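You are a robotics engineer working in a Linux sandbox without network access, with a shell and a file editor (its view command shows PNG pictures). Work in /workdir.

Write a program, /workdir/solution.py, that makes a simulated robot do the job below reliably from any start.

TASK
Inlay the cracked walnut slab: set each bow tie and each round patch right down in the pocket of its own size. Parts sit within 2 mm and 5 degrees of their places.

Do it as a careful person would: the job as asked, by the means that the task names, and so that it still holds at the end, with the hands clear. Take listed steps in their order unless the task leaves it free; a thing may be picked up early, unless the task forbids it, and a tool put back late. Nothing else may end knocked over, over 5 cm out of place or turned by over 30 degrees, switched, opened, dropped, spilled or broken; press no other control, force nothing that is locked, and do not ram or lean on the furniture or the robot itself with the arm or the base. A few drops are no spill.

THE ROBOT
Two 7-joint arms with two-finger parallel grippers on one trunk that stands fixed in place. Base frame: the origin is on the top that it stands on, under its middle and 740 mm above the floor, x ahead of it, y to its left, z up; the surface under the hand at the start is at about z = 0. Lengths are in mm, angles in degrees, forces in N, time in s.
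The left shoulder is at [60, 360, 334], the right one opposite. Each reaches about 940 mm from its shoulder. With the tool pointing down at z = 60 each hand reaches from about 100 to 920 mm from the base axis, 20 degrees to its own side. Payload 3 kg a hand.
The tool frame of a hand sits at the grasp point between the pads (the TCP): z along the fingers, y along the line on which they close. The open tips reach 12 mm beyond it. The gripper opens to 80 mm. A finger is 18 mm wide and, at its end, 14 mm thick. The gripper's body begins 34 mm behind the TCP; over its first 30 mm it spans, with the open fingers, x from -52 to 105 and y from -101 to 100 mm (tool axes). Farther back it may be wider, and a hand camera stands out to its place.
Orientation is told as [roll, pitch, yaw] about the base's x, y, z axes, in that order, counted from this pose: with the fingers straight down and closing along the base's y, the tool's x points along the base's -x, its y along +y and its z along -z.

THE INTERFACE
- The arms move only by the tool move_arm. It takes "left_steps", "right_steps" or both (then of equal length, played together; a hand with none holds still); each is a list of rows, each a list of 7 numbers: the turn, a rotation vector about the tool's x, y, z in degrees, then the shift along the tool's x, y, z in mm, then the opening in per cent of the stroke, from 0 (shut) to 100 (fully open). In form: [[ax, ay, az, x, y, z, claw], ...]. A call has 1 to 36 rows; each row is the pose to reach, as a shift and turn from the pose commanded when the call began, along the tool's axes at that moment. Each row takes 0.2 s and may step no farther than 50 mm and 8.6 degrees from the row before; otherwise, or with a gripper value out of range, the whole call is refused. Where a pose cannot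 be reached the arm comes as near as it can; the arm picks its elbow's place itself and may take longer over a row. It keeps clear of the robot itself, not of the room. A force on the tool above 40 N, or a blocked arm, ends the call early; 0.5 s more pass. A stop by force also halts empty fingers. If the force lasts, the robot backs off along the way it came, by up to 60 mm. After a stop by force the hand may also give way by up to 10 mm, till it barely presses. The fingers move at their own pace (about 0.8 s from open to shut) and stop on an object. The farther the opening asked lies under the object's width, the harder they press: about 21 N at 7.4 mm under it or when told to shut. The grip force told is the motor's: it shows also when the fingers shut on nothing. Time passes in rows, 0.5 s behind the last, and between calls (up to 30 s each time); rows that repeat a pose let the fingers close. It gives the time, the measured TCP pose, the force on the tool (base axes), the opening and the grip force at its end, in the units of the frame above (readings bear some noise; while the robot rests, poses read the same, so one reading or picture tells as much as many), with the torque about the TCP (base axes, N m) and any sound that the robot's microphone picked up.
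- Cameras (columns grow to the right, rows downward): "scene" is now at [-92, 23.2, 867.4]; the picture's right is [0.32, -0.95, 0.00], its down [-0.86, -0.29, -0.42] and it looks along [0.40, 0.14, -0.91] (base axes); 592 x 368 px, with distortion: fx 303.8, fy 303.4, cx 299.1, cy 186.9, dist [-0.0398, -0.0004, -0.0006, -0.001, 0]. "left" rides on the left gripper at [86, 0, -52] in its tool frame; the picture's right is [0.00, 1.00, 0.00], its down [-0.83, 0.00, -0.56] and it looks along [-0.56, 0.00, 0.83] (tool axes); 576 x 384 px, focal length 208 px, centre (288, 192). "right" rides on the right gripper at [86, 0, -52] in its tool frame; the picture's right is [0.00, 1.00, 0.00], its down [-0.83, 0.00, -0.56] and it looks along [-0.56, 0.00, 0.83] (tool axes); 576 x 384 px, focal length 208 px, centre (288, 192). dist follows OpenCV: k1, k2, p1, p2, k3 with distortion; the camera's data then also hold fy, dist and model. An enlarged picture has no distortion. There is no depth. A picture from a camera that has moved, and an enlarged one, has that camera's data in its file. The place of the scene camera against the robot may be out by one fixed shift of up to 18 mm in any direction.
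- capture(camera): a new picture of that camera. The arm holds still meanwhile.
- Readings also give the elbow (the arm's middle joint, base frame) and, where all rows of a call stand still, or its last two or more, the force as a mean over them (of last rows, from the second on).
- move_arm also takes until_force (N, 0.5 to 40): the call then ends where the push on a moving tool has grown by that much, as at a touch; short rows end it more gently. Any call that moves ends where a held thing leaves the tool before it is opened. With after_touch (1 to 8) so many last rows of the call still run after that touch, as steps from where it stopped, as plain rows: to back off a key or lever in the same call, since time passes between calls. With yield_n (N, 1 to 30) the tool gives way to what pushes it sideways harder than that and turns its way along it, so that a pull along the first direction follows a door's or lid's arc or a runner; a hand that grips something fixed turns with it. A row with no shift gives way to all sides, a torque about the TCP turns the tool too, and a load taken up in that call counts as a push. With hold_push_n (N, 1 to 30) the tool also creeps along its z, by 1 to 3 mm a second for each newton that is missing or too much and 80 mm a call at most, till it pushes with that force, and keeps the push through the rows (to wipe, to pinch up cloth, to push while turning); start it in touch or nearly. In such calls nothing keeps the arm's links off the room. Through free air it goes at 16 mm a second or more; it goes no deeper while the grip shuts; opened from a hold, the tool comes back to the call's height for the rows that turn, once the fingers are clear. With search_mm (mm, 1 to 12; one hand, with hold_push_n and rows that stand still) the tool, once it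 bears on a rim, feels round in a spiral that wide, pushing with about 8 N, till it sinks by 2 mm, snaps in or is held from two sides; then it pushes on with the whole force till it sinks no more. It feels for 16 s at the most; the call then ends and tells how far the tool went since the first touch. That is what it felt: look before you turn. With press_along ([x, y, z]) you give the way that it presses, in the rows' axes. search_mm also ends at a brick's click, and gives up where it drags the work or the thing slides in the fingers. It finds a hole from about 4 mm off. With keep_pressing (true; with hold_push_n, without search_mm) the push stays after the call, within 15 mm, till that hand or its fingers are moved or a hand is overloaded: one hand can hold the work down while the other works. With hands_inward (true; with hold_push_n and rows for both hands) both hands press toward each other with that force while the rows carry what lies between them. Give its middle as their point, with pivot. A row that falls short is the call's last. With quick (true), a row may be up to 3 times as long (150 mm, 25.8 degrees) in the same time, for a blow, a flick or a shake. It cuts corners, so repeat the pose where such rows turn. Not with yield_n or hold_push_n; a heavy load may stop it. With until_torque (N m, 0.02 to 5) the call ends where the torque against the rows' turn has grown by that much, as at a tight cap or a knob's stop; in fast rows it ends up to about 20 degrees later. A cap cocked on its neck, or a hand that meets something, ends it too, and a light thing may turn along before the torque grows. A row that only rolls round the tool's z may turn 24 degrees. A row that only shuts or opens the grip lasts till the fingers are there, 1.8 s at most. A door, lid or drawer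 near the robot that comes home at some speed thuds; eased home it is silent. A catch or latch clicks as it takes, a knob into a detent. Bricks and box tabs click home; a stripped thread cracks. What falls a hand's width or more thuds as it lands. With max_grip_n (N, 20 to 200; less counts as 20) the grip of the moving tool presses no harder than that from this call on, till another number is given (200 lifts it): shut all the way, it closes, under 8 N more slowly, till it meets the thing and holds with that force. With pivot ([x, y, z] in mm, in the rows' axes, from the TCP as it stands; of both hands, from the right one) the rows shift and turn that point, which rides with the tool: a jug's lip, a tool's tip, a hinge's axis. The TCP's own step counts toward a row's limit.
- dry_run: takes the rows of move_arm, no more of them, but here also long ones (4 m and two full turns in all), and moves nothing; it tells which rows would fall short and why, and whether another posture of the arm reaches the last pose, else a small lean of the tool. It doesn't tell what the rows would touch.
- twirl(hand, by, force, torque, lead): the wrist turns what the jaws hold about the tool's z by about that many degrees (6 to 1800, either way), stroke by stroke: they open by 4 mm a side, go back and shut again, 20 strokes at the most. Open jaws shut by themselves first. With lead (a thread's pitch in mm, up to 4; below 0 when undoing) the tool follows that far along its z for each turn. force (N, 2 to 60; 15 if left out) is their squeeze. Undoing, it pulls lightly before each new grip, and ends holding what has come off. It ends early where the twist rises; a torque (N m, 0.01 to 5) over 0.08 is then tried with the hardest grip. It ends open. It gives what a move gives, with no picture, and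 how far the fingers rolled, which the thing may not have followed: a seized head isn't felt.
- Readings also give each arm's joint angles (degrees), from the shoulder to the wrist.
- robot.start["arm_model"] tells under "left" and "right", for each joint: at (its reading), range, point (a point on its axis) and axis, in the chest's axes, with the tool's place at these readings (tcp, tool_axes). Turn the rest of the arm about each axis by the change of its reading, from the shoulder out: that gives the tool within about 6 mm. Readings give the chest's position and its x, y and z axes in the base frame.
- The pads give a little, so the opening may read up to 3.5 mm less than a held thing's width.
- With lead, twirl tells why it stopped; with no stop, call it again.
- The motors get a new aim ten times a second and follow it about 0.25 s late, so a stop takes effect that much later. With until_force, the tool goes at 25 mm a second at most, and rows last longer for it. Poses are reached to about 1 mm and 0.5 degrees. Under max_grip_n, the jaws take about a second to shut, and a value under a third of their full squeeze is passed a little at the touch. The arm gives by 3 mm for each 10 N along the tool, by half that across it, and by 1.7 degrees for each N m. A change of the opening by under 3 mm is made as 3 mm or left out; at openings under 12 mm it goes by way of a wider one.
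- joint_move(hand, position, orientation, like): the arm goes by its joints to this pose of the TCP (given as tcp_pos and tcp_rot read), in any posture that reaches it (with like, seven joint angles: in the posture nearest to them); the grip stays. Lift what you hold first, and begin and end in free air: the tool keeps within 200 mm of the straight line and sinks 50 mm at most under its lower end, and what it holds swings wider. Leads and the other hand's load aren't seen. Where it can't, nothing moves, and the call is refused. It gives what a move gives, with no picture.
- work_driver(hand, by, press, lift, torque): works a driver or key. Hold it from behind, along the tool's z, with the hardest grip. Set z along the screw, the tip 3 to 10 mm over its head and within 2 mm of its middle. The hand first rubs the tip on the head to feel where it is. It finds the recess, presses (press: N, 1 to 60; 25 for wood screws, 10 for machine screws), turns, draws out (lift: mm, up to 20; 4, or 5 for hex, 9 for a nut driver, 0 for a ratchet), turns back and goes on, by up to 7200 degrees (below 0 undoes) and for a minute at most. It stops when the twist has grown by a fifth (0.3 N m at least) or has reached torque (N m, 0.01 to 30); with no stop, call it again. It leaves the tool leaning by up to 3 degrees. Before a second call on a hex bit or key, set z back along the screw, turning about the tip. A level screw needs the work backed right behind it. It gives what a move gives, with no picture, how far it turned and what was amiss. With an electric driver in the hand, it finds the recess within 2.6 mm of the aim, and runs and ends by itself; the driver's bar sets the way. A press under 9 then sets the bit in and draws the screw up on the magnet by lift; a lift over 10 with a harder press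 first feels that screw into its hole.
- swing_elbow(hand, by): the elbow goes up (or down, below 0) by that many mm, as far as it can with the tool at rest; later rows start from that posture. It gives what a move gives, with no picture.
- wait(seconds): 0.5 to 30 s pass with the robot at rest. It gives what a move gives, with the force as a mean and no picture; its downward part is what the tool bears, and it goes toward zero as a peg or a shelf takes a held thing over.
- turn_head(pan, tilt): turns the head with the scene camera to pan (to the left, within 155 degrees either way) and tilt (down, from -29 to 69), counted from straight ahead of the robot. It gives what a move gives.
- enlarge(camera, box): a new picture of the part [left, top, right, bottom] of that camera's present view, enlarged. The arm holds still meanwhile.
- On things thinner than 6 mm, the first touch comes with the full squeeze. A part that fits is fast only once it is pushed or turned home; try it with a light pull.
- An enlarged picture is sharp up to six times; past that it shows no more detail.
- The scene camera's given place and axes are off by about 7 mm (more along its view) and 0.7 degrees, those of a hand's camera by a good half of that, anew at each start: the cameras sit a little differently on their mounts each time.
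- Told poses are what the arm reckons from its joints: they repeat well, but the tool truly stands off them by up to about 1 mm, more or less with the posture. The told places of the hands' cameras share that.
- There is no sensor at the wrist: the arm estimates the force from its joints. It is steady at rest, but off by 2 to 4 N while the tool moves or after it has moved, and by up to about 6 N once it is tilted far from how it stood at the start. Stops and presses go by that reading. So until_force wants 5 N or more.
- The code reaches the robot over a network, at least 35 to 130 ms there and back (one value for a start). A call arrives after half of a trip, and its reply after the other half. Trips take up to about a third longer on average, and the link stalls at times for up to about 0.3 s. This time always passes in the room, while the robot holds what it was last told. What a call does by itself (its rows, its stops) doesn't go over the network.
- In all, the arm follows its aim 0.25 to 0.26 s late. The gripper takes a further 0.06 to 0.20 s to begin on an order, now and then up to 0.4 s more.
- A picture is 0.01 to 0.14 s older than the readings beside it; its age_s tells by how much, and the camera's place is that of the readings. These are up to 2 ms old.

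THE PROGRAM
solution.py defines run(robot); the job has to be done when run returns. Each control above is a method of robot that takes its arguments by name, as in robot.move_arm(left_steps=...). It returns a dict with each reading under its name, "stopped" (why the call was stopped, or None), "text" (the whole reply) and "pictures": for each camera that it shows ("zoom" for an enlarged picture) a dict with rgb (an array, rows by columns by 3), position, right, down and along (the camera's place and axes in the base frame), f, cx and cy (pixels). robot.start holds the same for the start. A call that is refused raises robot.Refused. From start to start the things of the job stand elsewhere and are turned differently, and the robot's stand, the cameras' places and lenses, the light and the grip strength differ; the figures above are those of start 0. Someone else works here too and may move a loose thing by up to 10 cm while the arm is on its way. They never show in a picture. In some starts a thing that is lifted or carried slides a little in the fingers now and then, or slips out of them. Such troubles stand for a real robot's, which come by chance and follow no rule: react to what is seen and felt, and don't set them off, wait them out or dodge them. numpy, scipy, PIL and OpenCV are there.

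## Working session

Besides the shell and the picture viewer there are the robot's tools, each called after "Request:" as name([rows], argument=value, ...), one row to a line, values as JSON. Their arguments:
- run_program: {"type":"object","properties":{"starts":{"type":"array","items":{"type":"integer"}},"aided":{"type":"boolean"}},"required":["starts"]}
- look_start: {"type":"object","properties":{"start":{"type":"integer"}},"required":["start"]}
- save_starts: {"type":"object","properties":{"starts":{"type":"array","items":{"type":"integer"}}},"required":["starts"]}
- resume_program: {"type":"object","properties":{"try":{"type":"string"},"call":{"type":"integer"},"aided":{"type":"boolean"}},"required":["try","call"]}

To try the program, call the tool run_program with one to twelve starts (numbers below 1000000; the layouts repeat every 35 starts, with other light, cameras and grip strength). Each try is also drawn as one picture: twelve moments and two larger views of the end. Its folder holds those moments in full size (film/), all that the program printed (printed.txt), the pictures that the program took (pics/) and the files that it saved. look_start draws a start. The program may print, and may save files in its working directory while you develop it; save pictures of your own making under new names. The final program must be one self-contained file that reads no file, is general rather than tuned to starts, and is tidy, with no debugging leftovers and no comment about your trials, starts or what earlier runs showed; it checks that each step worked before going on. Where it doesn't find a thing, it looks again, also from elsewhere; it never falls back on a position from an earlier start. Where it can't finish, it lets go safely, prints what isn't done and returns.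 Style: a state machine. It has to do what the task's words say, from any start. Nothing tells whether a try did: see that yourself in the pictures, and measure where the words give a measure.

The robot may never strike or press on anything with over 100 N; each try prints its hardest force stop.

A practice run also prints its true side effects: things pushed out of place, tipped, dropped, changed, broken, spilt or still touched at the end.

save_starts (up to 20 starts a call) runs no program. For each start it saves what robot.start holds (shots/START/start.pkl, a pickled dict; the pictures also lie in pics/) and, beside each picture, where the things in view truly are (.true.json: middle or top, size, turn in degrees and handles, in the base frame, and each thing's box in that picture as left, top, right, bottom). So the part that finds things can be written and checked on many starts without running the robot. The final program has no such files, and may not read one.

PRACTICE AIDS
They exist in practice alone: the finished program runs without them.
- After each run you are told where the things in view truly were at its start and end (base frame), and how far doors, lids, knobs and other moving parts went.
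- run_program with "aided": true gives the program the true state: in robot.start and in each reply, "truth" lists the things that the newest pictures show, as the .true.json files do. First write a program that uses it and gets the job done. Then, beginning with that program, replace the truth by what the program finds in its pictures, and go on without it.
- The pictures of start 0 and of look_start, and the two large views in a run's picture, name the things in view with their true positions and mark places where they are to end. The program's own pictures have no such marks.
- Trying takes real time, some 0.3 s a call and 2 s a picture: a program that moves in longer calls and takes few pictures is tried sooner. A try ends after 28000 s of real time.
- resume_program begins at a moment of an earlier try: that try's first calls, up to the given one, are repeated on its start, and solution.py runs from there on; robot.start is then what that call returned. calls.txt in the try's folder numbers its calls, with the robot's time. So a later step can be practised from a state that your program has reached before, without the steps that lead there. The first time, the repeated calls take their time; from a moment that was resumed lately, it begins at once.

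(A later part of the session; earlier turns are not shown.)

```bash
cd /workdir; ls; ls runs | tail -5; cd runs/013_start4; ls; grep -v '^#' log.txt | head -300
```

```text
__pycache__
dev
pics
runs
shots
solution.py
src
start0
tmp
009_start4
010_start4
011_start4
012_start4
013_start4
calls.txt
film
film.png
log.txt
pics
pics.pkl
printed.txt
solution.py
state.pkl
== RISE 
== FIND_SLAB 
  slab [363.2, -40.3, 19.5, 90.4] cast [array([0.04, 0.07]), array([0.04, 0.04])]
== MAP_POCKETS 
  pockets [(96, [352.0, 166.6, 39.0, 3.6]), (84, [364.1, 106.2, 39.0, -8.3]), (72, [372.0, -6.6, 39.0, -5.2]), (72, [367.4, 48.8, 39.0, 6.7]), (60, [386.3, -115.1, 39.0, -12.1]), (60, [385.1, -61.8, 39.0, 9.8]), (48, [383.4, -215.5, 39.0, -15.1]), (48, [381.2, -166.3, 39.0, 7.8]), (35, [278.1, 98.5, 39.0, 0.0]), (30, [432.7, -173.5, 39.0, 0.0]), (25, [287.6, -86.1, 39.0, -0.0]), (20, [284.9, -229.7, 39.0, 0.0]), (20, [442.8, 71.9, 39.0, 0.0])] slab [363.2, -40.3, 19.5, 90.4] [[0.0, 0.0, 0.0, 0.0, 0.0, 0.0], [0.0, 0.0, 0.0, 0.0, 0.0, 0.0]]
== CALIBRATE 
  calib [13, 5, 8, 8, 8, 5] misfit 0.032 [-5.56 -0.23  8.93 -0.42  0.14 -0.19]
  calib [14, 6, 9, 8, 9, 5] misfit 0.027 [-5.52 -0.22  8.91 -0.42  0.13 -0.18]
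  calib [13, 6, 9, 8, 11, 6] misfit 0.048 [ 1.93 -1.82 -4.29  0.1  -0.   -0.15]
  calib [13, 6, 9, 8, 11, 6] misfit 0.049 [ 1.94 -1.81 -4.3   0.1  -0.   -0.15]
  pockets [(96, [353.7, 155.6, 39.0, 3.6]), (84, [365.9, 96.7, 39.0, -8.3]), (72, [373.7, -13.5, 39.0, -5.2]), (72, [369.1, 40.6, 39.0, 6.7]), (60, [388.1, -119.6, 39.0, -12.1]), (60, [386.8, -67.5, 39.0, 9.8]), (48, [385.5, -217.8, 39.0, -15.1]), (48, [383.2, -169.8, 39.0, 7.8]), (35, [281.7, 88.7, 39.0, 0.0]), (30, [433.6, -176.7, 39.0, 0.0]), (25, [291.5, -91.5, 39.0, -0.0]), (20, [289.4, -231.6, 39.0, 0.0]), (20, [442.9, 63.5, 39.0, 0.0])] slab [360.3, -41.9, 19.5, 90.7] [[1.94, -1.81, -4.3, 0.1, -0.0, -0.15], [-5.52, -0.22, 8.91, -0.42, 0.13, -0.18]]
  cpu 19.8
== SURVEY 
  parts 13 [(96, [313.7, -355.0, 10.4, -84.3]), (84, [217.4, 292.2, 10.5, -75.2]), (72, [440.6, -404.9, 10.5, -83.3]), (72, [379.0, 294.0, 10.5, 86.3]), (60, [516.1, 303.0, 10.5, -76.5]), (60, [147.6, -246.5, 10.5, 87.3]), (48, [388.0, -359.8, 10.5, -84.4]), (48, [285.0, 282.3, 10.5, 86.4]), (35, [327.3, 343.9, 10.5, 0.0]), (30, [299.4, -477.5, 10.5, 0.0]), (25, [435.3, -324.1, 10.5, 0.0]), (20, [465.6, 306.7, 10.5, -0.0]), (20, [248.7, 384.8, 10.5, -0.0])] leaflet [662.0, 35.5, 26.5, 92.0]
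  cpu 4.5
== CHOOSE 
  way left [313.7, -355.0, 23.4, 95.7] tilt 0 cost 23 w 19.36 35.36 taker None
== APPROACH ('tie', 96)
  fit fit_part [ 311.4 -356.7   10.7] -84.0 seen 1.0 agree 0.76 scale 1.005
== PICK ('tie', 96)
  fit measure_in_hand [ 310.3 -355.3   52.8] -84.0 seen 0.65 agree 0.83 scale 1.0
  inhand [ 0.4 -0.9 12. ] [-0.     0.003 -1.   ]
== CARRY ('tie', 96)
== RECOVER ('tie', 96)
96 mm bow tie: slipped out of the fingers
  parts 12 [(84, [217.4, 292.2, 10.5, -75.2]), (72, [440.6, -404.9, 10.5, -83.3]), (72, [379.0, 294.0, 10.5, 86.3]), (60, [516.1, 303.0, 10.5, -76.5]), (60, [147.6, -246.5, 10.5, 87.3]), (48, [388.0, -359.8, 10.5, -84.4]), (48, [285.0, 282.3, 10.5, 86.4]), (35, [327.3, 343.9, 10.5, 0.0]), (30, [299.4, -477.5, 10.5, 0.0]), (25, [435.3, -324.1, 10.5, 0.0]), (20, [465.6, 306.7, 10.5, -0.0]), (20, [248.7, 384.8, 10.5, -0.0])] leaflet [662.0, 35.5, 26.5, 92.0]
== CHOOSE ('tie', 96)
== SURVEY ('tie', 96)
  parts 13 [(96, [320.3, -361.0, 10.5, -61.1]), (84, [217.4, 292.6, 10.5, -75.3]), (72, [446.0, -405.3, 10.5, 85.9]), (72, [379.2, 293.9, 10.5, 86.3]), (60, [516.5, 302.7, 10.5, -76.6]), (60, [147.6, -246.7, 10.5, 87.3]), (48, [400.9, -360.6, 10.5, -49.6]), (48, [285.1, 282.6, 10.5, 87.1]), (35, [327.3, 344.6, 10.5, 0.0]), (30, [299.7, -477.9, 10.5, 0.0]), (25, [435.1, -324.5, 10.5, 0.0]), (20, [465.8, 306.5, 10.5, 0.0]), (20, [248.8, 385.1, 10.5, -0.0])] leaflet [662.0, 35.5, 26.5, 92.0]
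  cpu 4.2
== CHOOSE ('tie', 96)
  way left [320.3, -361.0, 23.5, 118.9] tilt 0 cost 20 w 19.36 35.36 taker None
== APPROACH ('tie', 96)
  fit fit_part [ 318.4 -362.2   10.8] -61.2 seen 1.0 agree 0.72 scale 1.005
== PICK ('tie', 96)
  fit measure_in_hand [ 316.7 -362.    52.5] -61.5 seen 0.65 agree 0.82 scale 1.0
  inhand [ 0.5 -1.1 12. ] [-0.001  0.001 -1.   ]
== CARRY ('tie', 96)
== AIM ('tie', 96)
  fit measure_in_hand [407.9 159.7  85.8] 3.8 seen 0.64 agree 0.91 scale 1.0
  fit fit_pocket [354.5 155.7  38.6] 4.1 seen 0.68 agree 0.94 scale 1.0
  inhand [ 2.2 -1.  12.5] [ 0.002 -0.002 -1.   ]
  pocket [354.5, 155.7, 39.0, 4.1] goal [356.7, 156.9, 52.0, -175.8]
== INSERT ('tie', 96)
== PRESS ('tie', 96)
== CHOOSE ('tie', 96)
  way right [217.4, 292.6, 23.5, -75.3] tilt 0 cost 26 w 17.439999999999998 33.44 taker None
== APPROACH ('tie', 84)
84 mm bow tie: no way to it
== CHOOSE ('tie', 84)
  way right [217.4, 292.6, 23.5, 104.7] tilt 0 cost 35 w 17.439999999999998 33.44 taker None
== APPROACH ('tie', 84)
84 mm bow tie: no way to it
== CHOOSE ('tie', 84)
  way right [217.4, 292.6, 23.5, -75.3] tilt 0 cost 106 w 17.439999999999998 33.44 taker None
== APPROACH ('tie', 84)
84 mm bow tie: no way to it
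== CHOOSE ('tie', 84)
  way right [217.4, 292.6, 23.5, 104.7] tilt 0 cost 115 w 17.439999999999998 33.44 taker None
== APPROACH ('tie', 84)
84 mm bow tie: no way to it
== CHOOSE ('tie', 84)
  way left [217.4, 292.6, 23.5, -75.3] tilt 0 cost 173 w 17.439999999999998 33.44 taker None
== APPROACH ('tie', 84)
84 mm bow tie: no way to it
== CHOOSE ('tie', 84)
  way left [217.4, 292.6, 23.5, 104.7] tilt 0 cost 173 w 17.439999999999998 33.44 taker None
== APPROACH ('tie', 84)
84 mm bow tie: no way to it
== CHOOSE ('tie', 84)
  way right [217.4, 292.6, 23.5, -75.3] tilt 0 cost 186 w 17.439999999999998 33.44 taker None
== APPROACH ('tie', 84)
84 mm bow tie: no way to it
== CHOOSE ('tie', 84)
  way right [217.4, 292.6, 23.5, 104.7] tilt 0 cost 195 w 17.439999999999998 33.44 taker None
== APPROACH ('tie', 84)
84 mm bow tie: no way to it
== CHOOSE ('tie', 84)
  way left [217.4, 292.6, 23.5, -75.3] tilt 0 cost 253 w 17.439999999999998 33.44 taker None
== APPROACH ('tie', 84)
84 mm bow tie: no way to it
== CHOOSE ('tie', 84)
  way left [217.4, 292.6, 23.5, 104.7] tilt 0 cost 253 w 17.439999999999998 33.44 taker None
== APPROACH ('tie', 84)
84 mm bow tie: no way to it
== CHOOSE ('tie', 84)
  way right [446.0, -405.3, 23.5, -94.1] tilt 0 cost 2 w 15.52 31.52 taker None
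== APPROACH ('tie', 72)
  fit fit_part [ 446.  -405.    10.6] 85.6 seen 1.0 agree 0.97 scale 1.003
== PICK ('tie', 72)
  fit measure_in_hand [ 446.7 -405.6   53.6] 85.7 seen 0.66 agree 0.85 scale 1.0
  inhand [ 0.9 -0.9 12.6] [ 0.001  0.006 -1.   ]
== CARRY ('tie', 72)
== AIM ('tie', 72)
  fit measure_in_hand [337.3 -11.5  78.9] 174.6 seen 0.65 agree 0.91 scale 1.0
  fit fit_pocket [374.9 -12.7  39.4] -5.0 seen 0.68 agree 0.99 scale 1.0
  inhand [ 0.7  0.1 20.4] [-0.028 -0.011 -1.   ]
  pocket [374.9, -12.7, 39.0, -5.0] goal [374.7, -12.8, 59.9, -5.0]
== INSERT ('tie', 72)
== PRESS ('tie', 72)
== CHOOSE ('tie', 72)
  way right [379.2, 293.9, 23.5, -93.7] tilt 0 cost 3 w 15.52 31.52 taker None
== APPROACH ('tie', 72)
  fit fit_part [380.  294.7  10.7] 86.5 seen 1.0 agree 0.91 scale 1.002
== PICK ('tie', 72)
  fit measure_in_hand [381.  294.5  52.9] 86.7 seen 0.66 agree 0.98 scale 1.0
  inhand [-0.2 -1.3 12.1] [-0.006 -0.    -1.   ]
== CARRY ('tie', 72)
== AIM ('tie', 72)
  fit measure_in_hand [333.8  34.4  85.8] -173.6 seen 0.64 agree 0.71 scale 1.0
  fit fit_pocket [370.2  41.6  39.4] 7.0 seen 0.73 agree 0.97 scale 1.0
  inhand [ 0.2  0.5 13.2] [-0.006 -0.004 -1.   ]
  pocket [370.2, 41.6, 39.0, 7.0] goal [370.1, 42.0, 52.7, 7.1]
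== INSERT ('tie', 72)
== PRESS ('tie', 72)
== CHOOSE ('tie', 72)
  way left [516.5, 302.7, 23.5, 103.4] tilt 0 cost 20 w 13.6 29.6 taker None
== APPROACH ('tie', 60)
  fit fit_part [515.6 302.4  10.8] -76.3 seen 1.0 agree 0.75 scale 1.004
== PICK ('tie', 60)
  fit measure_in_hand [514.7 303.3  52.8] -76.3 seen 0.63 agree 0.96 scale 1.0
  inhand [ 0.5 -0.5 12.6] [-0.002  0.    -1.   ]
== CARRY ('tie', 60)
== AIM ('tie', 60)
  fit measure_in_hand [ 361.6 -116.    81.9] 167.9 seen 0.65 agree 0.9 scale 1.0
  fit fit_pocket [ 387.6 -119.1   39.2] -11.9 seen 0.7 agree 0.97 scale 1.0
  inhand [-0.2  1.5 17.6] [ 0.002 -0.004 -1.   ]
  pocket [387.6, -119.1, 39.0, -11.9] goal [388.0, -117.7, 57.2, -12.1]
== INSERT ('tie', 60)
== PRESS ('tie', 60)
== CHOOSE ('tie', 60)
  way left [147.6, -246.7, 18.9, 87.3] tilt 15 cost 60 w 13.6 29.6 taker left
== APPROACH ('tie', 60)
  fit fit_part [ 145.5 -248.    11. ] 87.2 seen 1.0 agree 0.93 scale 1.007
== PICK ('tie', 60)
60 mm bow tie: no grip on it
== CHOOSE ('tie', 60)
  way left [145.5, -248.0, 19.5, -92.8] tilt 15 cost 59 w 13.6 29.6 taker left
== APPROACH ('tie', 60)
60 mm bow tie: no way to it
== CHOOSE ('tie', 60)
  way left [145.5, -248.0, 19.5, 177.2] tilt 15 cost 67 w 60 76 taker left
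== APPROACH ('tie', 60)
60 mm bow tie: no way to it
== CHOOSE ('tie', 60)
  way left [145.5, -248.0, 25.2, 177.2] tilt 9 cost 104 w 60 76 taker left
== APPROACH ('tie', 60)
60 mm bow tie: no way to it
== CHOOSE ('tie', 60)
  way left [145.5, -248.0, 25.2, -2.8] tilt 9 cost 104 w 60 76 taker left
== APPROACH ('tie', 60)
60 mm bow tie: no way to it
== CHOOSE ('tie', 60)
  way left [145.5, -248.0, 23.9, -92.8] tilt 31 cost 114 w 13.6 29.6 taker left
== APPROACH ('tie', 60)
60 mm bow tie: no way to it
== CHOOSE ('tie', 60)
  way left [144.1, -274.9, 19.5, 87.2] tilt 15 cost 114 w 22.8 38.8 taker left
== APPROACH ('tie', 60)
60 mm bow tie: no way to it
== CHOOSE ('tie', 60)
  way left [146.8, -221.0, 19.5, 87.2] tilt 15 cost 118 w 22.8 38.8 taker left
== APPROACH ('tie', 60)
  fit fit_part [ 145.4 -247.4   11.3] 87.1 seen 1.0 agree 0.89 scale 1.003
== PICK ('tie', 60)
  fit measure_in_hand [ 146.  -235.8   51.5] 88.4 seen 0.82 agree 0.63 scale 1.0
  fit measure_in_hand [ 146.  -235.8   51.5] 88.4 seen 0.82 agree 0.62 scale 1.0
  fit measure_in_hand [ 146.  -235.4   57.3] 88.3 seen 0.83 agree 0.21 scale 1.0
  fit measure_in_hand [ 146.  -234.9   48.2] 88.5 seen 0.78 agree 0.35 scale 1.0
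  inhand [-23.7   0.   15.1] [-0.262 -0.    -0.965]
== SET_DOWN ('tie', 60)
  fit measure_in_hand [ 140.1 -202.4   65.2] 91.3 seen 0.82 agree 0.45 scale 1.0
  fit measure_in_hand [ 140.1 -202.4   65.2] 91.3 seen 0.82 agree 0.47 scale 1.0
  fit measure_in_hand [ 140.1 -201.    70.4] 91.2 seen 0.85 agree 0.38 scale 1.0
  fit measure_in_hand [ 139.9 -200.1   62.2] 91.4 seen 0.77 agree 0.3 scale 1.0
== CHOOSE ('tie', 60)
  way left [140.0, -201.9, 23.5, -90.0] tilt 0 cost 16 w 13.6 29.6 taker None
== APPROACH ('tie', 60)
60 mm bow tie: no way to it
== CHOOSE ('tie', 60)
  way left [140.0, -201.9, 23.5, 90.0] tilt 0 cost 16 w 13.6 29.6 taker None
== APPROACH ('tie', 60)
60 mm bow tie: no way to it
== CHOOSE ('tie', 60)
  way right [285.1, 282.6, 23.5, -92.9] tilt 0 cost 28 w 11.68 27.68 taker None
== APPROACH ('tie', 48)
  fit fit_part [286.3 283.   10.7] 87.2 seen 1.0 agree 0.96 scale 1.003
== PICK ('tie', 48)
  fit measure_in_hand [287.  280.6  51.8] 87.0 seen 0.65 agree 0.92 scale 1.0
  inhand [ 1.9 -0.9 13.7] [-0.001  0.004 -1.   ]
== CARRY ('tie', 48)
== AIM ('tie', 48)
  fit measure_in_hand [ 402.  -222.3   85.3] -15.4 seen 0.64 agree 0.98 scale 1.0
  fit fit_pocket [ 386.4 -216.8   39.5] -15.0 seen 0.77 agree 0.99 scale 1.0
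  inhand [ 0.1 -0.8 15.1] [ 0.001 -0.    -1.   ]
  pocket [386.4, -216.8, 39.0, -15.0] goal [386.7, -216.1, 54.6, 165.0]
== INSERT ('tie', 48)
== PRESS ('tie', 48)
== CHOOSE ('tie', 48)
  way right [400.9, -360.6, 23.5, -49.6] tilt 0 cost 43 w 11.68 27.68 taker None
== APPROACH ('tie', 48)
  fit fit_part [ 401.  -360.4   10.6] -49.8 seen 1.0 agree 0.98 scale 1.002
== PICK ('tie', 48)
  fit measure_in_hand [ 401.5 -360.3   53. ] -50.0 seen 0.65 agree 0.93 scale 1.0
  inhand [ 0.4 -0.3 12.6] [-0.004  0.001 -1.   ]
== CARRY ('tie', 48)
== AIM ('tie', 48)
  fit measure_in_hand [ 399.9 -168.    86.8] -171.9 seen 0.78 agree 0.76 scale 1.0
  fit fit_pocket [ 384.5 -168.8   39.5] 8.1 seen 0.8 agree 1.0 scale 1.0
  inhand [-1.3 -1.5 12.2] [ 0.003 -0.002 -1.   ]
  pocket [384.5, -168.8, 39.0, 8.1] goal [383.0, -167.5, 51.7, -171.8]
== INSERT ('tie', 48)
== PRESS ('tie', 48)
== CHOOSE ('tie', 48)
  way right [327.3, 344.6, 23.5, -180.0] tilt 0 cost 2 w 35 51 taker None
== APPROACH ('round', 35)
  fit fit_part [328.7 344.5  10.6] 0.0 seen 1.0 agree 1.0 scale 1.001
== PICK ('round', 35)
  fit measure_in_hand [328.5 343.9  53.3] -0.5 seen 0.86 agree 0.9 scale 1.0
  inhand [-0.2 -0.9 13.1] [ 0.004 -0.002 -1.   ]
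== CARRY ('round', 35)
== RECOVER ('round', 35)
35 mm round patch: slipped out of the fingers
  parts 6 [(84, [217.4, 292.6, 10.5, -75.3]), (60, [140.0, -201.9, 10.5, 90.0]), (30, [299.7, -477.9, 10.5, 0.0]), (25, [435.1, -324.5, 10.5, 0.0]), (20, [465.8, 306.5, 10.5, 0.0]), (20, [248.8, 385.1, 10.5, -0.0])] leaflet [662.0, 35.5, 26.5, 92.0]
== CHOOSE ('round', 35)
== SURVEY ('round', 35)
  parts 11 [(84, [355.2, 162.5, 49.5, 4.2]), (84, [217.9, 292.6, 10.5, -75.2]), (60, [389.6, -114.7, 49.5, -12.4]), (60, [142.1, -201.3, 10.5, -88.2]), (48, [388.5, -220.5, 49.5, -14.4]), (48, [384.8, -163.1, 49.5, 7.6]), (35, [327.8, 299.8, 10.5, -0.0]), (30, [299.4, -477.7, 10.5, -0.0]), (25, [435.0, -324.3, 10.5, -0.0]), (20, [465.7, 306.4, 10.5, -0.0]), (20, [249.4, 385.2, 10.5, -0.0])] leaflet [662.0, 35.5, 26.5, 92.0]
  cpu 4.6
== CHOOSE ('round', 35)
  way right [327.8, 299.8, 23.5, 180.0] tilt 0 cost 4 w 35 51 taker None
== APPROACH ('round', 35)
  fit fit_part [328.8 300.1  10.6] 0.0 seen 1.0 agree 1.0 scale 1.002
== PICK ('round', 35)
  fit measure_in_hand [329.6 299.4  54. ] -0.0 seen 0.97 agree 0.77 scale 1.0
  inhand [-0.2 -0.3 11.6] [ 0.006 -0.001 -1.   ]
== CARRY ('round', 35)
== AIM ('round', 35)
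  fit measure_in_hand [286.3  88.5  85.9] -0.0 seen 0.84 agree 0.93 scale 1.0
  fit fit_pocket [282.7  89.4  39.3] 0.0 seen 0.94 agree 0.86 scale 1.0
  inhand [-0.5 -0.9 12. ] [ 0.007  0.004 -1.   ]
  pocket [282.7, 89.4, 39.0, 0.0] goal [282.3, 90.3, 51.6, 179.9]
== INSERT ('round', 35)
== PRESS ('round', 35)
== CHOOSE ('round', 35)
  way right [299.4, -477.7, 23.5, 90.0] tilt 0 cost 96 w 30 46 taker None
== APPROACH ('round', 30)
  fit fit_part [ 299.1 -477.9   10.5] -0.0 seen 1.0 agree 1.0 scale 1.001
== PICK ('round', 30)
  fit measure_in_hand [ 299.6 -478.1   52.8] -0.0 seen 0.87 agree 0.94 scale 1.0
  inhand [-0.7  0.6 12.8] [ 0.004  0.008 -1.   ]
== CARRY ('round', 30)
== AIM ('round', 30)
  fit measure_in_hand [ 435.3 -177.2   82.9] -120.0 seen 0.96 agree 0.9 scale 1.0
  fit fit_pocket [ 434.9 -175.6   38.9] 0.0 seen 0.79 agree 1.0 scale 1.0
  inhand [ 0.8  0.4 16.9] [-0.003  0.002 -1.   ]
  pocket [434.9, -175.6, 39.0, 0.0] goal [434.5, -174.8, 56.4, -29.7]
== INSERT ('round', 30)
== PRESS ('round', 30)
== CHOOSE ('round', 30)
  way left [435.0, -324.3, 23.5, -60.0] tilt 0 cost 18 w 25 41 taker None
== APPROACH ('round', 25)
  fit fit_part [ 433.5 -324.8   10.7] 0.0 seen 1.0 agree 1.0 scale 1.005
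== PICK ('round', 25)
  fit measure_in_hand [ 433.6 -325.7   52.2] 0.1 seen 0.81 agree 0.85 scale 1.0
  inhand [ 1.   0.9 12.7] [ 0.     0.003 -1.   ]
== CARRY ('round', 25)
== RECOVER ('round', 25)
25 mm round patch: slipped out of the fingers
  parts 8 [(84, [355.2, 162.5, 49.5, 4.2]), (84, [217.9, 292.6, 10.5, -75.2]), (60, [389.6, -114.7, 49.5, -12.4]), (60, [142.1, -201.3, 10.5, -88.2]), (48, [388.5, -220.5, 49.5, -14.4]), (48, [384.8, -163.1, 49.5, 7.6]), (20, [465.7, 306.4, 10.5, -0.0]), (20, [249.4, 385.2, 10.5, -0.0])] leaflet [662.0, 35.5, 26.5, 92.0]
== CHOOSE ('round', 25)
== SURVEY ('round', 25)
  parts 9 [(84, [355.7, 162.6, 49.5, 4.1]), (84, [217.6, 292.4, 10.5, -75.2]), (60, [389.6, -114.7, 49.5, -12.5]), (60, [142.1, -201.3, 10.5, -88.1]), (48, [388.5, -220.9, 49.5, -14.5]), (48, [384.8, -163.2, 49.5, 7.9]), (25, [413.3, -311.8, 10.5, -0.0]), (20, [466.0, 306.5, 10.5, -0.0]), (20, [249.1, 384.7, 10.5, -0.0])] leaflet [662.0, 35.5, 26.5, 92.0]
  cpu 4.4
== CHOOSE ('round', 25)
  way left [413.3, -311.8, 23.5, -60.0] tilt 0 cost 25 w 25 41 taker None
== APPROACH ('round', 25)
  fit fit_part [ 411.6 -311.8   10.6] 0.0 seen 1.0 agree 0.99 scale 1.003
== PICK ('round', 25)
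  fit measure_in_hand [ 411.3 -311.7   53.3] -0.0 seen 0.8 agree 0.92 scale 1.0
  inhand [-0.6  0.7 11.7] [-0.005  0.016 -1.   ]
== CARRY ('round', 25)
== AIM ('round', 25)
  fit measure_in_hand [289.7 -92.1  85.9] 120.1 seen 0.84 agree 0.89 scale 1.0
  fit fit_pocket [291.1 -91.3  39.4] 0.0 seen 1.0 agree 0.98 scale 1.0
  inhand [-2.3  0.2 12.5] [ 0.009 -0.002 -1.   ]
  pocket [291.1, -91.3, 39.0, 0.0] goal [292.1, -89.3, 52.0, 60.1]
== INSERT ('round', 25)
== PRESS ('round', 25)
== CHOOSE ('round', 25)
  way left [466.0, 306.5, 23.5, 180.0] tilt 0 cost 1 w 20 36 taker None
== APPROACH ('round', 20)
  fit fit_part [465.9 306.4  10.7] -0.0 seen 1.0 agree 1.0 scale 1.004
== PICK ('round', 20)
  fit measure_in_hand [465.5 305.4  52.7] 0.0 seen 0.79 agree 0.87 scale 1.0
  inhand [ 0.1 -1.1 13.1] [ 0.012  0.005 -1.   ]
== CARRY ('round', 20)
== AIM ('round', 20)
  fit measure_in_hand [ 290.2 -232.1   85.5] -59.8 seen 0.79 agree 0.89 scale 1.0
  fit fit_pocket [ 288.9 -231.4   39.4] 0.0 seen 1.0 agree 0.86 scale 1.0
  inhand [-0.7 -1.3 14.3] [ 0.    -0.002 -1.   ]
```

```bash
cd /workdir/runs/013_start4; grep -v '^#' log.txt | tail -n +301; cat printed.txt | tail; cd /workdir; cat src/a_head.py src/d_arm.py
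```

```text
  pocket [288.9, -231.4, 39.0, 0.0] goal [289.7, -230.2, 53.8, 120.2]
== INSERT ('round', 20)
== PRESS ('round', 20)
== CHOOSE ('round', 20)
  way right [249.1, 384.7, 23.5, -60.0] tilt 0 cost 114 w 20 36 taker None
== APPROACH ('round', 20)
20 mm round patch: no way to it
== CHOOSE ('round', 20)
  way right [249.1, 384.7, 23.5, -30.0] tilt 0 cost 114 w 20 36 taker None
== APPROACH ('round', 20)
20 mm round patch: no way to it
== CHOOSE ('round', 20)
  way right [249.1, 384.7, 23.5, -90.0] tilt 0 cost 114 w 20 36 taker None
== APPROACH ('round', 20)
20 mm round patch: no way to it
== CHOOSE ('round', 20)
  way right [249.1, 384.7, 23.5, -0.0] tilt 0 cost 114 w 20 36 taker None
== APPROACH ('round', 20)
20 mm round patch: no way to it
== CHOOSE ('round', 20)
  way right [249.1, 384.7, 23.5, -120.0] tilt 0 cost 114 w 20 36 taker None
== APPROACH ('round', 20)
20 mm round patch: no way to it
== CHOOSE ('round', 20)
  way right [249.1, 384.7, 23.5, 30.0] tilt 0 cost 114 w 20 36 taker None
== APPROACH ('round', 20)
20 mm round patch: no way to it
== CHOOSE ('round', 20)
  way right [249.1, 384.7, 23.5, -150.0] tilt 0 cost 114 w 20 36 taker None
== APPROACH ('round', 20)
20 mm round patch: no way to it
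== CHOOSE ('round', 20)
  way right [249.1, 384.7, 23.5, 60.0] tilt 0 cost 115 w 20 36 taker None
== APPROACH ('round', 20)
20 mm round patch: no way to it
== CHOOSE ('round', 20)
  way right [249.1, 384.7, 23.5, 180.0] tilt 0 cost 115 w 20 36 taker None
== APPROACH ('round', 20)
20 mm round patch: no way to it
== CHOOSE ('round', 20)
  way right [249.1, 384.7, 23.5, 90.0] tilt 0 cost 115 w 20 36 taker None
== APPROACH ('round', 20)
20 mm round patch: no way to it
== CHOOSE ('round', 20)
== INSPECT 
== FINISH 
Not seated: 84 mm bow tie, 60 mm bow tie, 20 mm round patch
"""Inlay the cracked walnut slab: seat every bow tie and round patch in its pocket.

Lengths are in mm, angles in degrees, forces in N.  Poses are 4 x 4 matrices in
the base frame; a part's own frame sits at its middle, with x along a bow tie.
"""
from dataclasses import dataclass
from enum import Enum, auto
from functools import lru_cache
from itertools import product

import cv2
import numpy as np
from scipy.ndimage import gaussian_filter1d
from scipy.optimize import least_squares
from scipy.sparse.csgraph import dijkstra
from scipy.spatial.transform import Rotation

# The kit, in the order of the leaflet: (form, length or diameter).
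KIT = [("tie", 96), ("tie", 84), ("tie", 72), ("tie", 72), ("tie", 60), ("tie", 60),
       ("tie", 48), ("tie", 48), ("round", 35), ("round", 30), ("round", 25),
       ("round", 20), ("round", 20)]
KINDS = list(dict.fromkeys(KIT))
THICK = 21.0                     # of every part
CHAMFER = 1.0
TIE_END, TIE_WAIST = 0.38, 0.16  # widths as shares of the length
POCKET_PLAY = 0.15               # on each side
POCKET_DEPTH = 10.0
SLAB_TOP = 39.0
SLAB_SIZE = (470.0, 266.0)
LEAFLET_SIZE = (420.0, 193.0, 265.0)
WORK_AREA = (390.0, 630.0)       # the bench, beyond and to each side of the slab's middle
SIDE = {"left": 1, "right": -1}


# ------------------------------------------------------------------ poses

def frame(position=(0, 0, 0), axes=None):
    pose = np.eye(4)
    pose[:3, 3] = position
    if axes is not None:
        pose[:3, :3] = axes
    return pose


def turn(vector):
    """The rotation matrix of a rotation vector."""
    return Rotation.from_rotvec(np.array(vector, float), degrees=True).as_matrix()


def turn_of(axes):
    """The rotation vector of a rotation matrix."""
    return Rotation.from_matrix(axes).as_rotvec(degrees=True)


def upright(position, yaw=0.0):
    return frame(position, turn([0, 0, yaw]))


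def step(six):
    """The pose change of a shift and a rotation vector."""
    return frame(six[:3], turn(six[3:]))


def moved(pose, shift):
    return frame(pose[:3, 3] + shift, pose[:3, :3])


def between(a, b, share):
    spin = turn(share * turn_of(a[:3, :3].T @ b[:3, :3]))
    return frame(a[:3, 3] + share * (b[:3, 3] - a[:3, 3]), a[:3, :3] @ spin)


def apply(pose, points):
    return np.asarray(points, float) @ pose[:3, :3].T + pose[:3, 3]


def yaw_of(pose):
    return np.degrees(np.arctan2(pose[1, 0], pose[0, 0]))


def tilt_of(pose):
    """How far the pose's z stands off the vertical, either way up."""
    return np.degrees(np.arccos(min(1.0, abs(pose[2, 2]))))


def apart(a, b):
    """The level distance between two poses."""
    return np.linalg.norm(a[:2, 3] - b[:2, 3])


def wrap(angle, period=360.0):
    return (angle + period / 2) % period - period / 2


def unit(v):
    return v / np.maximum(np.linalg.norm(v, axis=-1, keepdims=True), 1e-12)


inv = np.linalg.inv
FINGERS_DOWN = np.diag([-1.0, 1.0, -1.0])


def hand_pose(position, yaw=0.0, pitch=0.0, roll=0.0):
    axes = Rotation.from_euler("xyz", [roll, pitch, yaw], degrees=True).as_matrix()
    return frame(position, axes @ FINGERS_DOWN)


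# ------------------------------------------------------------------ one arm and its camera

CAMERA = frame([86, 0, -52], np.array([[0, 1, 0], [-0.829, 0, -0.559], [-0.559, 0, 0.829]]).T)
STROKE = 80.0


class Arm:
    """Moves one hand, keeps its readings, and takes pictures with its camera."""

    def __init__(self, robot, name):
        self.robot, self.name, self.side = robot, name, SIDE[name]
        self.read(robot.start)
        self.chain = Chain(robot.start["arm_model"][name],
                           np.array(robot.start["chest position"]), self.pose, self.side)
        aside = self.chain.postures(hand_pose([490, self.side * 620, 430], self.side * 30))
        self.parked = aside[self.chain.effort(aside).argmin()]
        self.opening = self.width
        self.mount = np.eye(4)  # the camera's true place against its told one
        self.cast = np.zeros(2)  # the camera's colour cast
        self.lens = robot.start["pictures"][name]

    def read(self, reply):
        def own(key):
            return np.array(reply[f"{self.name}_{key}"], float)
        self.pose = hand_pose(own("tcp_pos"), *own("tcp_rot")[::-1])
        self.joints, self.width = own("joint angles"), float(own("width"))
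        self.force, self.stopped = own("contact_force"), reply.get("stopped")

    def play(self, rows, **options):
        claw = float(np.clip(100 * self.opening / STROKE, 0, 100))
        steps = [[*map(float, row), claw] for row in rows]
        self.read(self.robot.move_arm(**{f"{self.name}_steps": steps}, **options))

    def rows_to(self, goal, pace):
        change = inv(self.pose) @ goal
        row = np.r_[turn_of(change[:3, :3]), change[:3, 3]]
        count = int(max(np.linalg.norm(row[:3]) / 6, np.linalg.norm(row[3:]) / pace)) + 1
        return [row * (k + 1) / count for k in range(count)]

    def go(self, goal, pace=25.0, **options):
        """Move the tool straight to a pose, by pace mm a row.  True if nothing stopped it."""
        while True:
            rows = self.rows_to(goal, pace)
            self.play(rows[:36], **options)
            if self.stopped or len(rows) <= 36:
                return not self.stopped

    def miss(self, goal):
        """How far the tool is off a pose, as the shift of a point 40 mm from the TCP."""
        change = inv(self.pose) @ goal
        return np.hypot(np.linalg.norm(change[:3, 3]), 0.7 * np.linalg.norm(turn_of(change[:3, :3])))

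    def push(self, force, **options):
        """Press straight down with a force."""
        down = -self.pose[2, :3]
        self.play([np.zeros(6)] * 3, hold_push_n=force, press_along=down.tolist(), **options)

    def rest(self):
        self.read(self.robot.wait(seconds=0.6))

    def jaws(self, opening):
        self.opening = opening
        self.play([np.zeros(6)] * 2)

    def swing(self, posture):
        """Go to a posture by the joints.  True if it got there."""
        pose = self.chain.place(posture)[1][0]
        angles = Rotation.from_matrix(pose[:3, :3] @ FINGERS_DOWN).as_euler("xyz", degrees=True)
        try:
            self.read(self.robot.joint_move(hand=self.name, position=pose[:3, 3].tolist(),
                                            orientation=angles.tolist(), like=posture.tolist()))
        except self.robot.Refused:
            return False
        return not self.stopped

    def follow(self, route, stride):
        """Go through postures in hops of at most stride mm.  True if it got to the last."""
        for goal in route:
            line = np.linspace(self.joints, goal, 9)
            length = np.linalg.norm(np.diff(self.chain.place(line)[1][:, :3, 3], axis=0), axis=1).sum()
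            hops = int(max(length / stride, np.abs(goal - self.joints).max() / 60)) + 1
            for posture in np.linspace(self.joints, goal, hops + 1)[1:]:
                if not self.swing(posture) or np.abs(self.joints - posture).max() > 25:
                    return False
        return True

    def look(self, points=None, blockers=()):
        """A view from the hand's camera, enlarged to the given points if there are any."""
        if points is None:
            picture = self.robot.capture(camera=self.name)["pictures"][self.name]
        else:
            local = apply(inv(self.pose @ CAMERA @ self.mount), points)
            uv = (local[:, :2] / np.maximum(local[:, 2:], 10) * self.lens["f"]
                  + [self.lens["cx"], self.lens["cy"]])
            size = np.array(self.lens["rgb"].shape[1::-1])
            low, high = uv.min(0).clip(0, size), uv.max(0).clip(0, size)
            span = size * np.clip(((high - low) / size).max(), 1 / 6, 1)
            low = ((low + high - span) / 2).clip(0, size - span)
            box = [int(round(v)) for v in (*low, *(low + span))]
            picture = self.robot.enlarge(camera=self.name, box=box)["pictures"]["zoom"]
        return View(picture, self.mount, self.cast, [*hand_boxes(self.pose, self.width), *blockers])
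```

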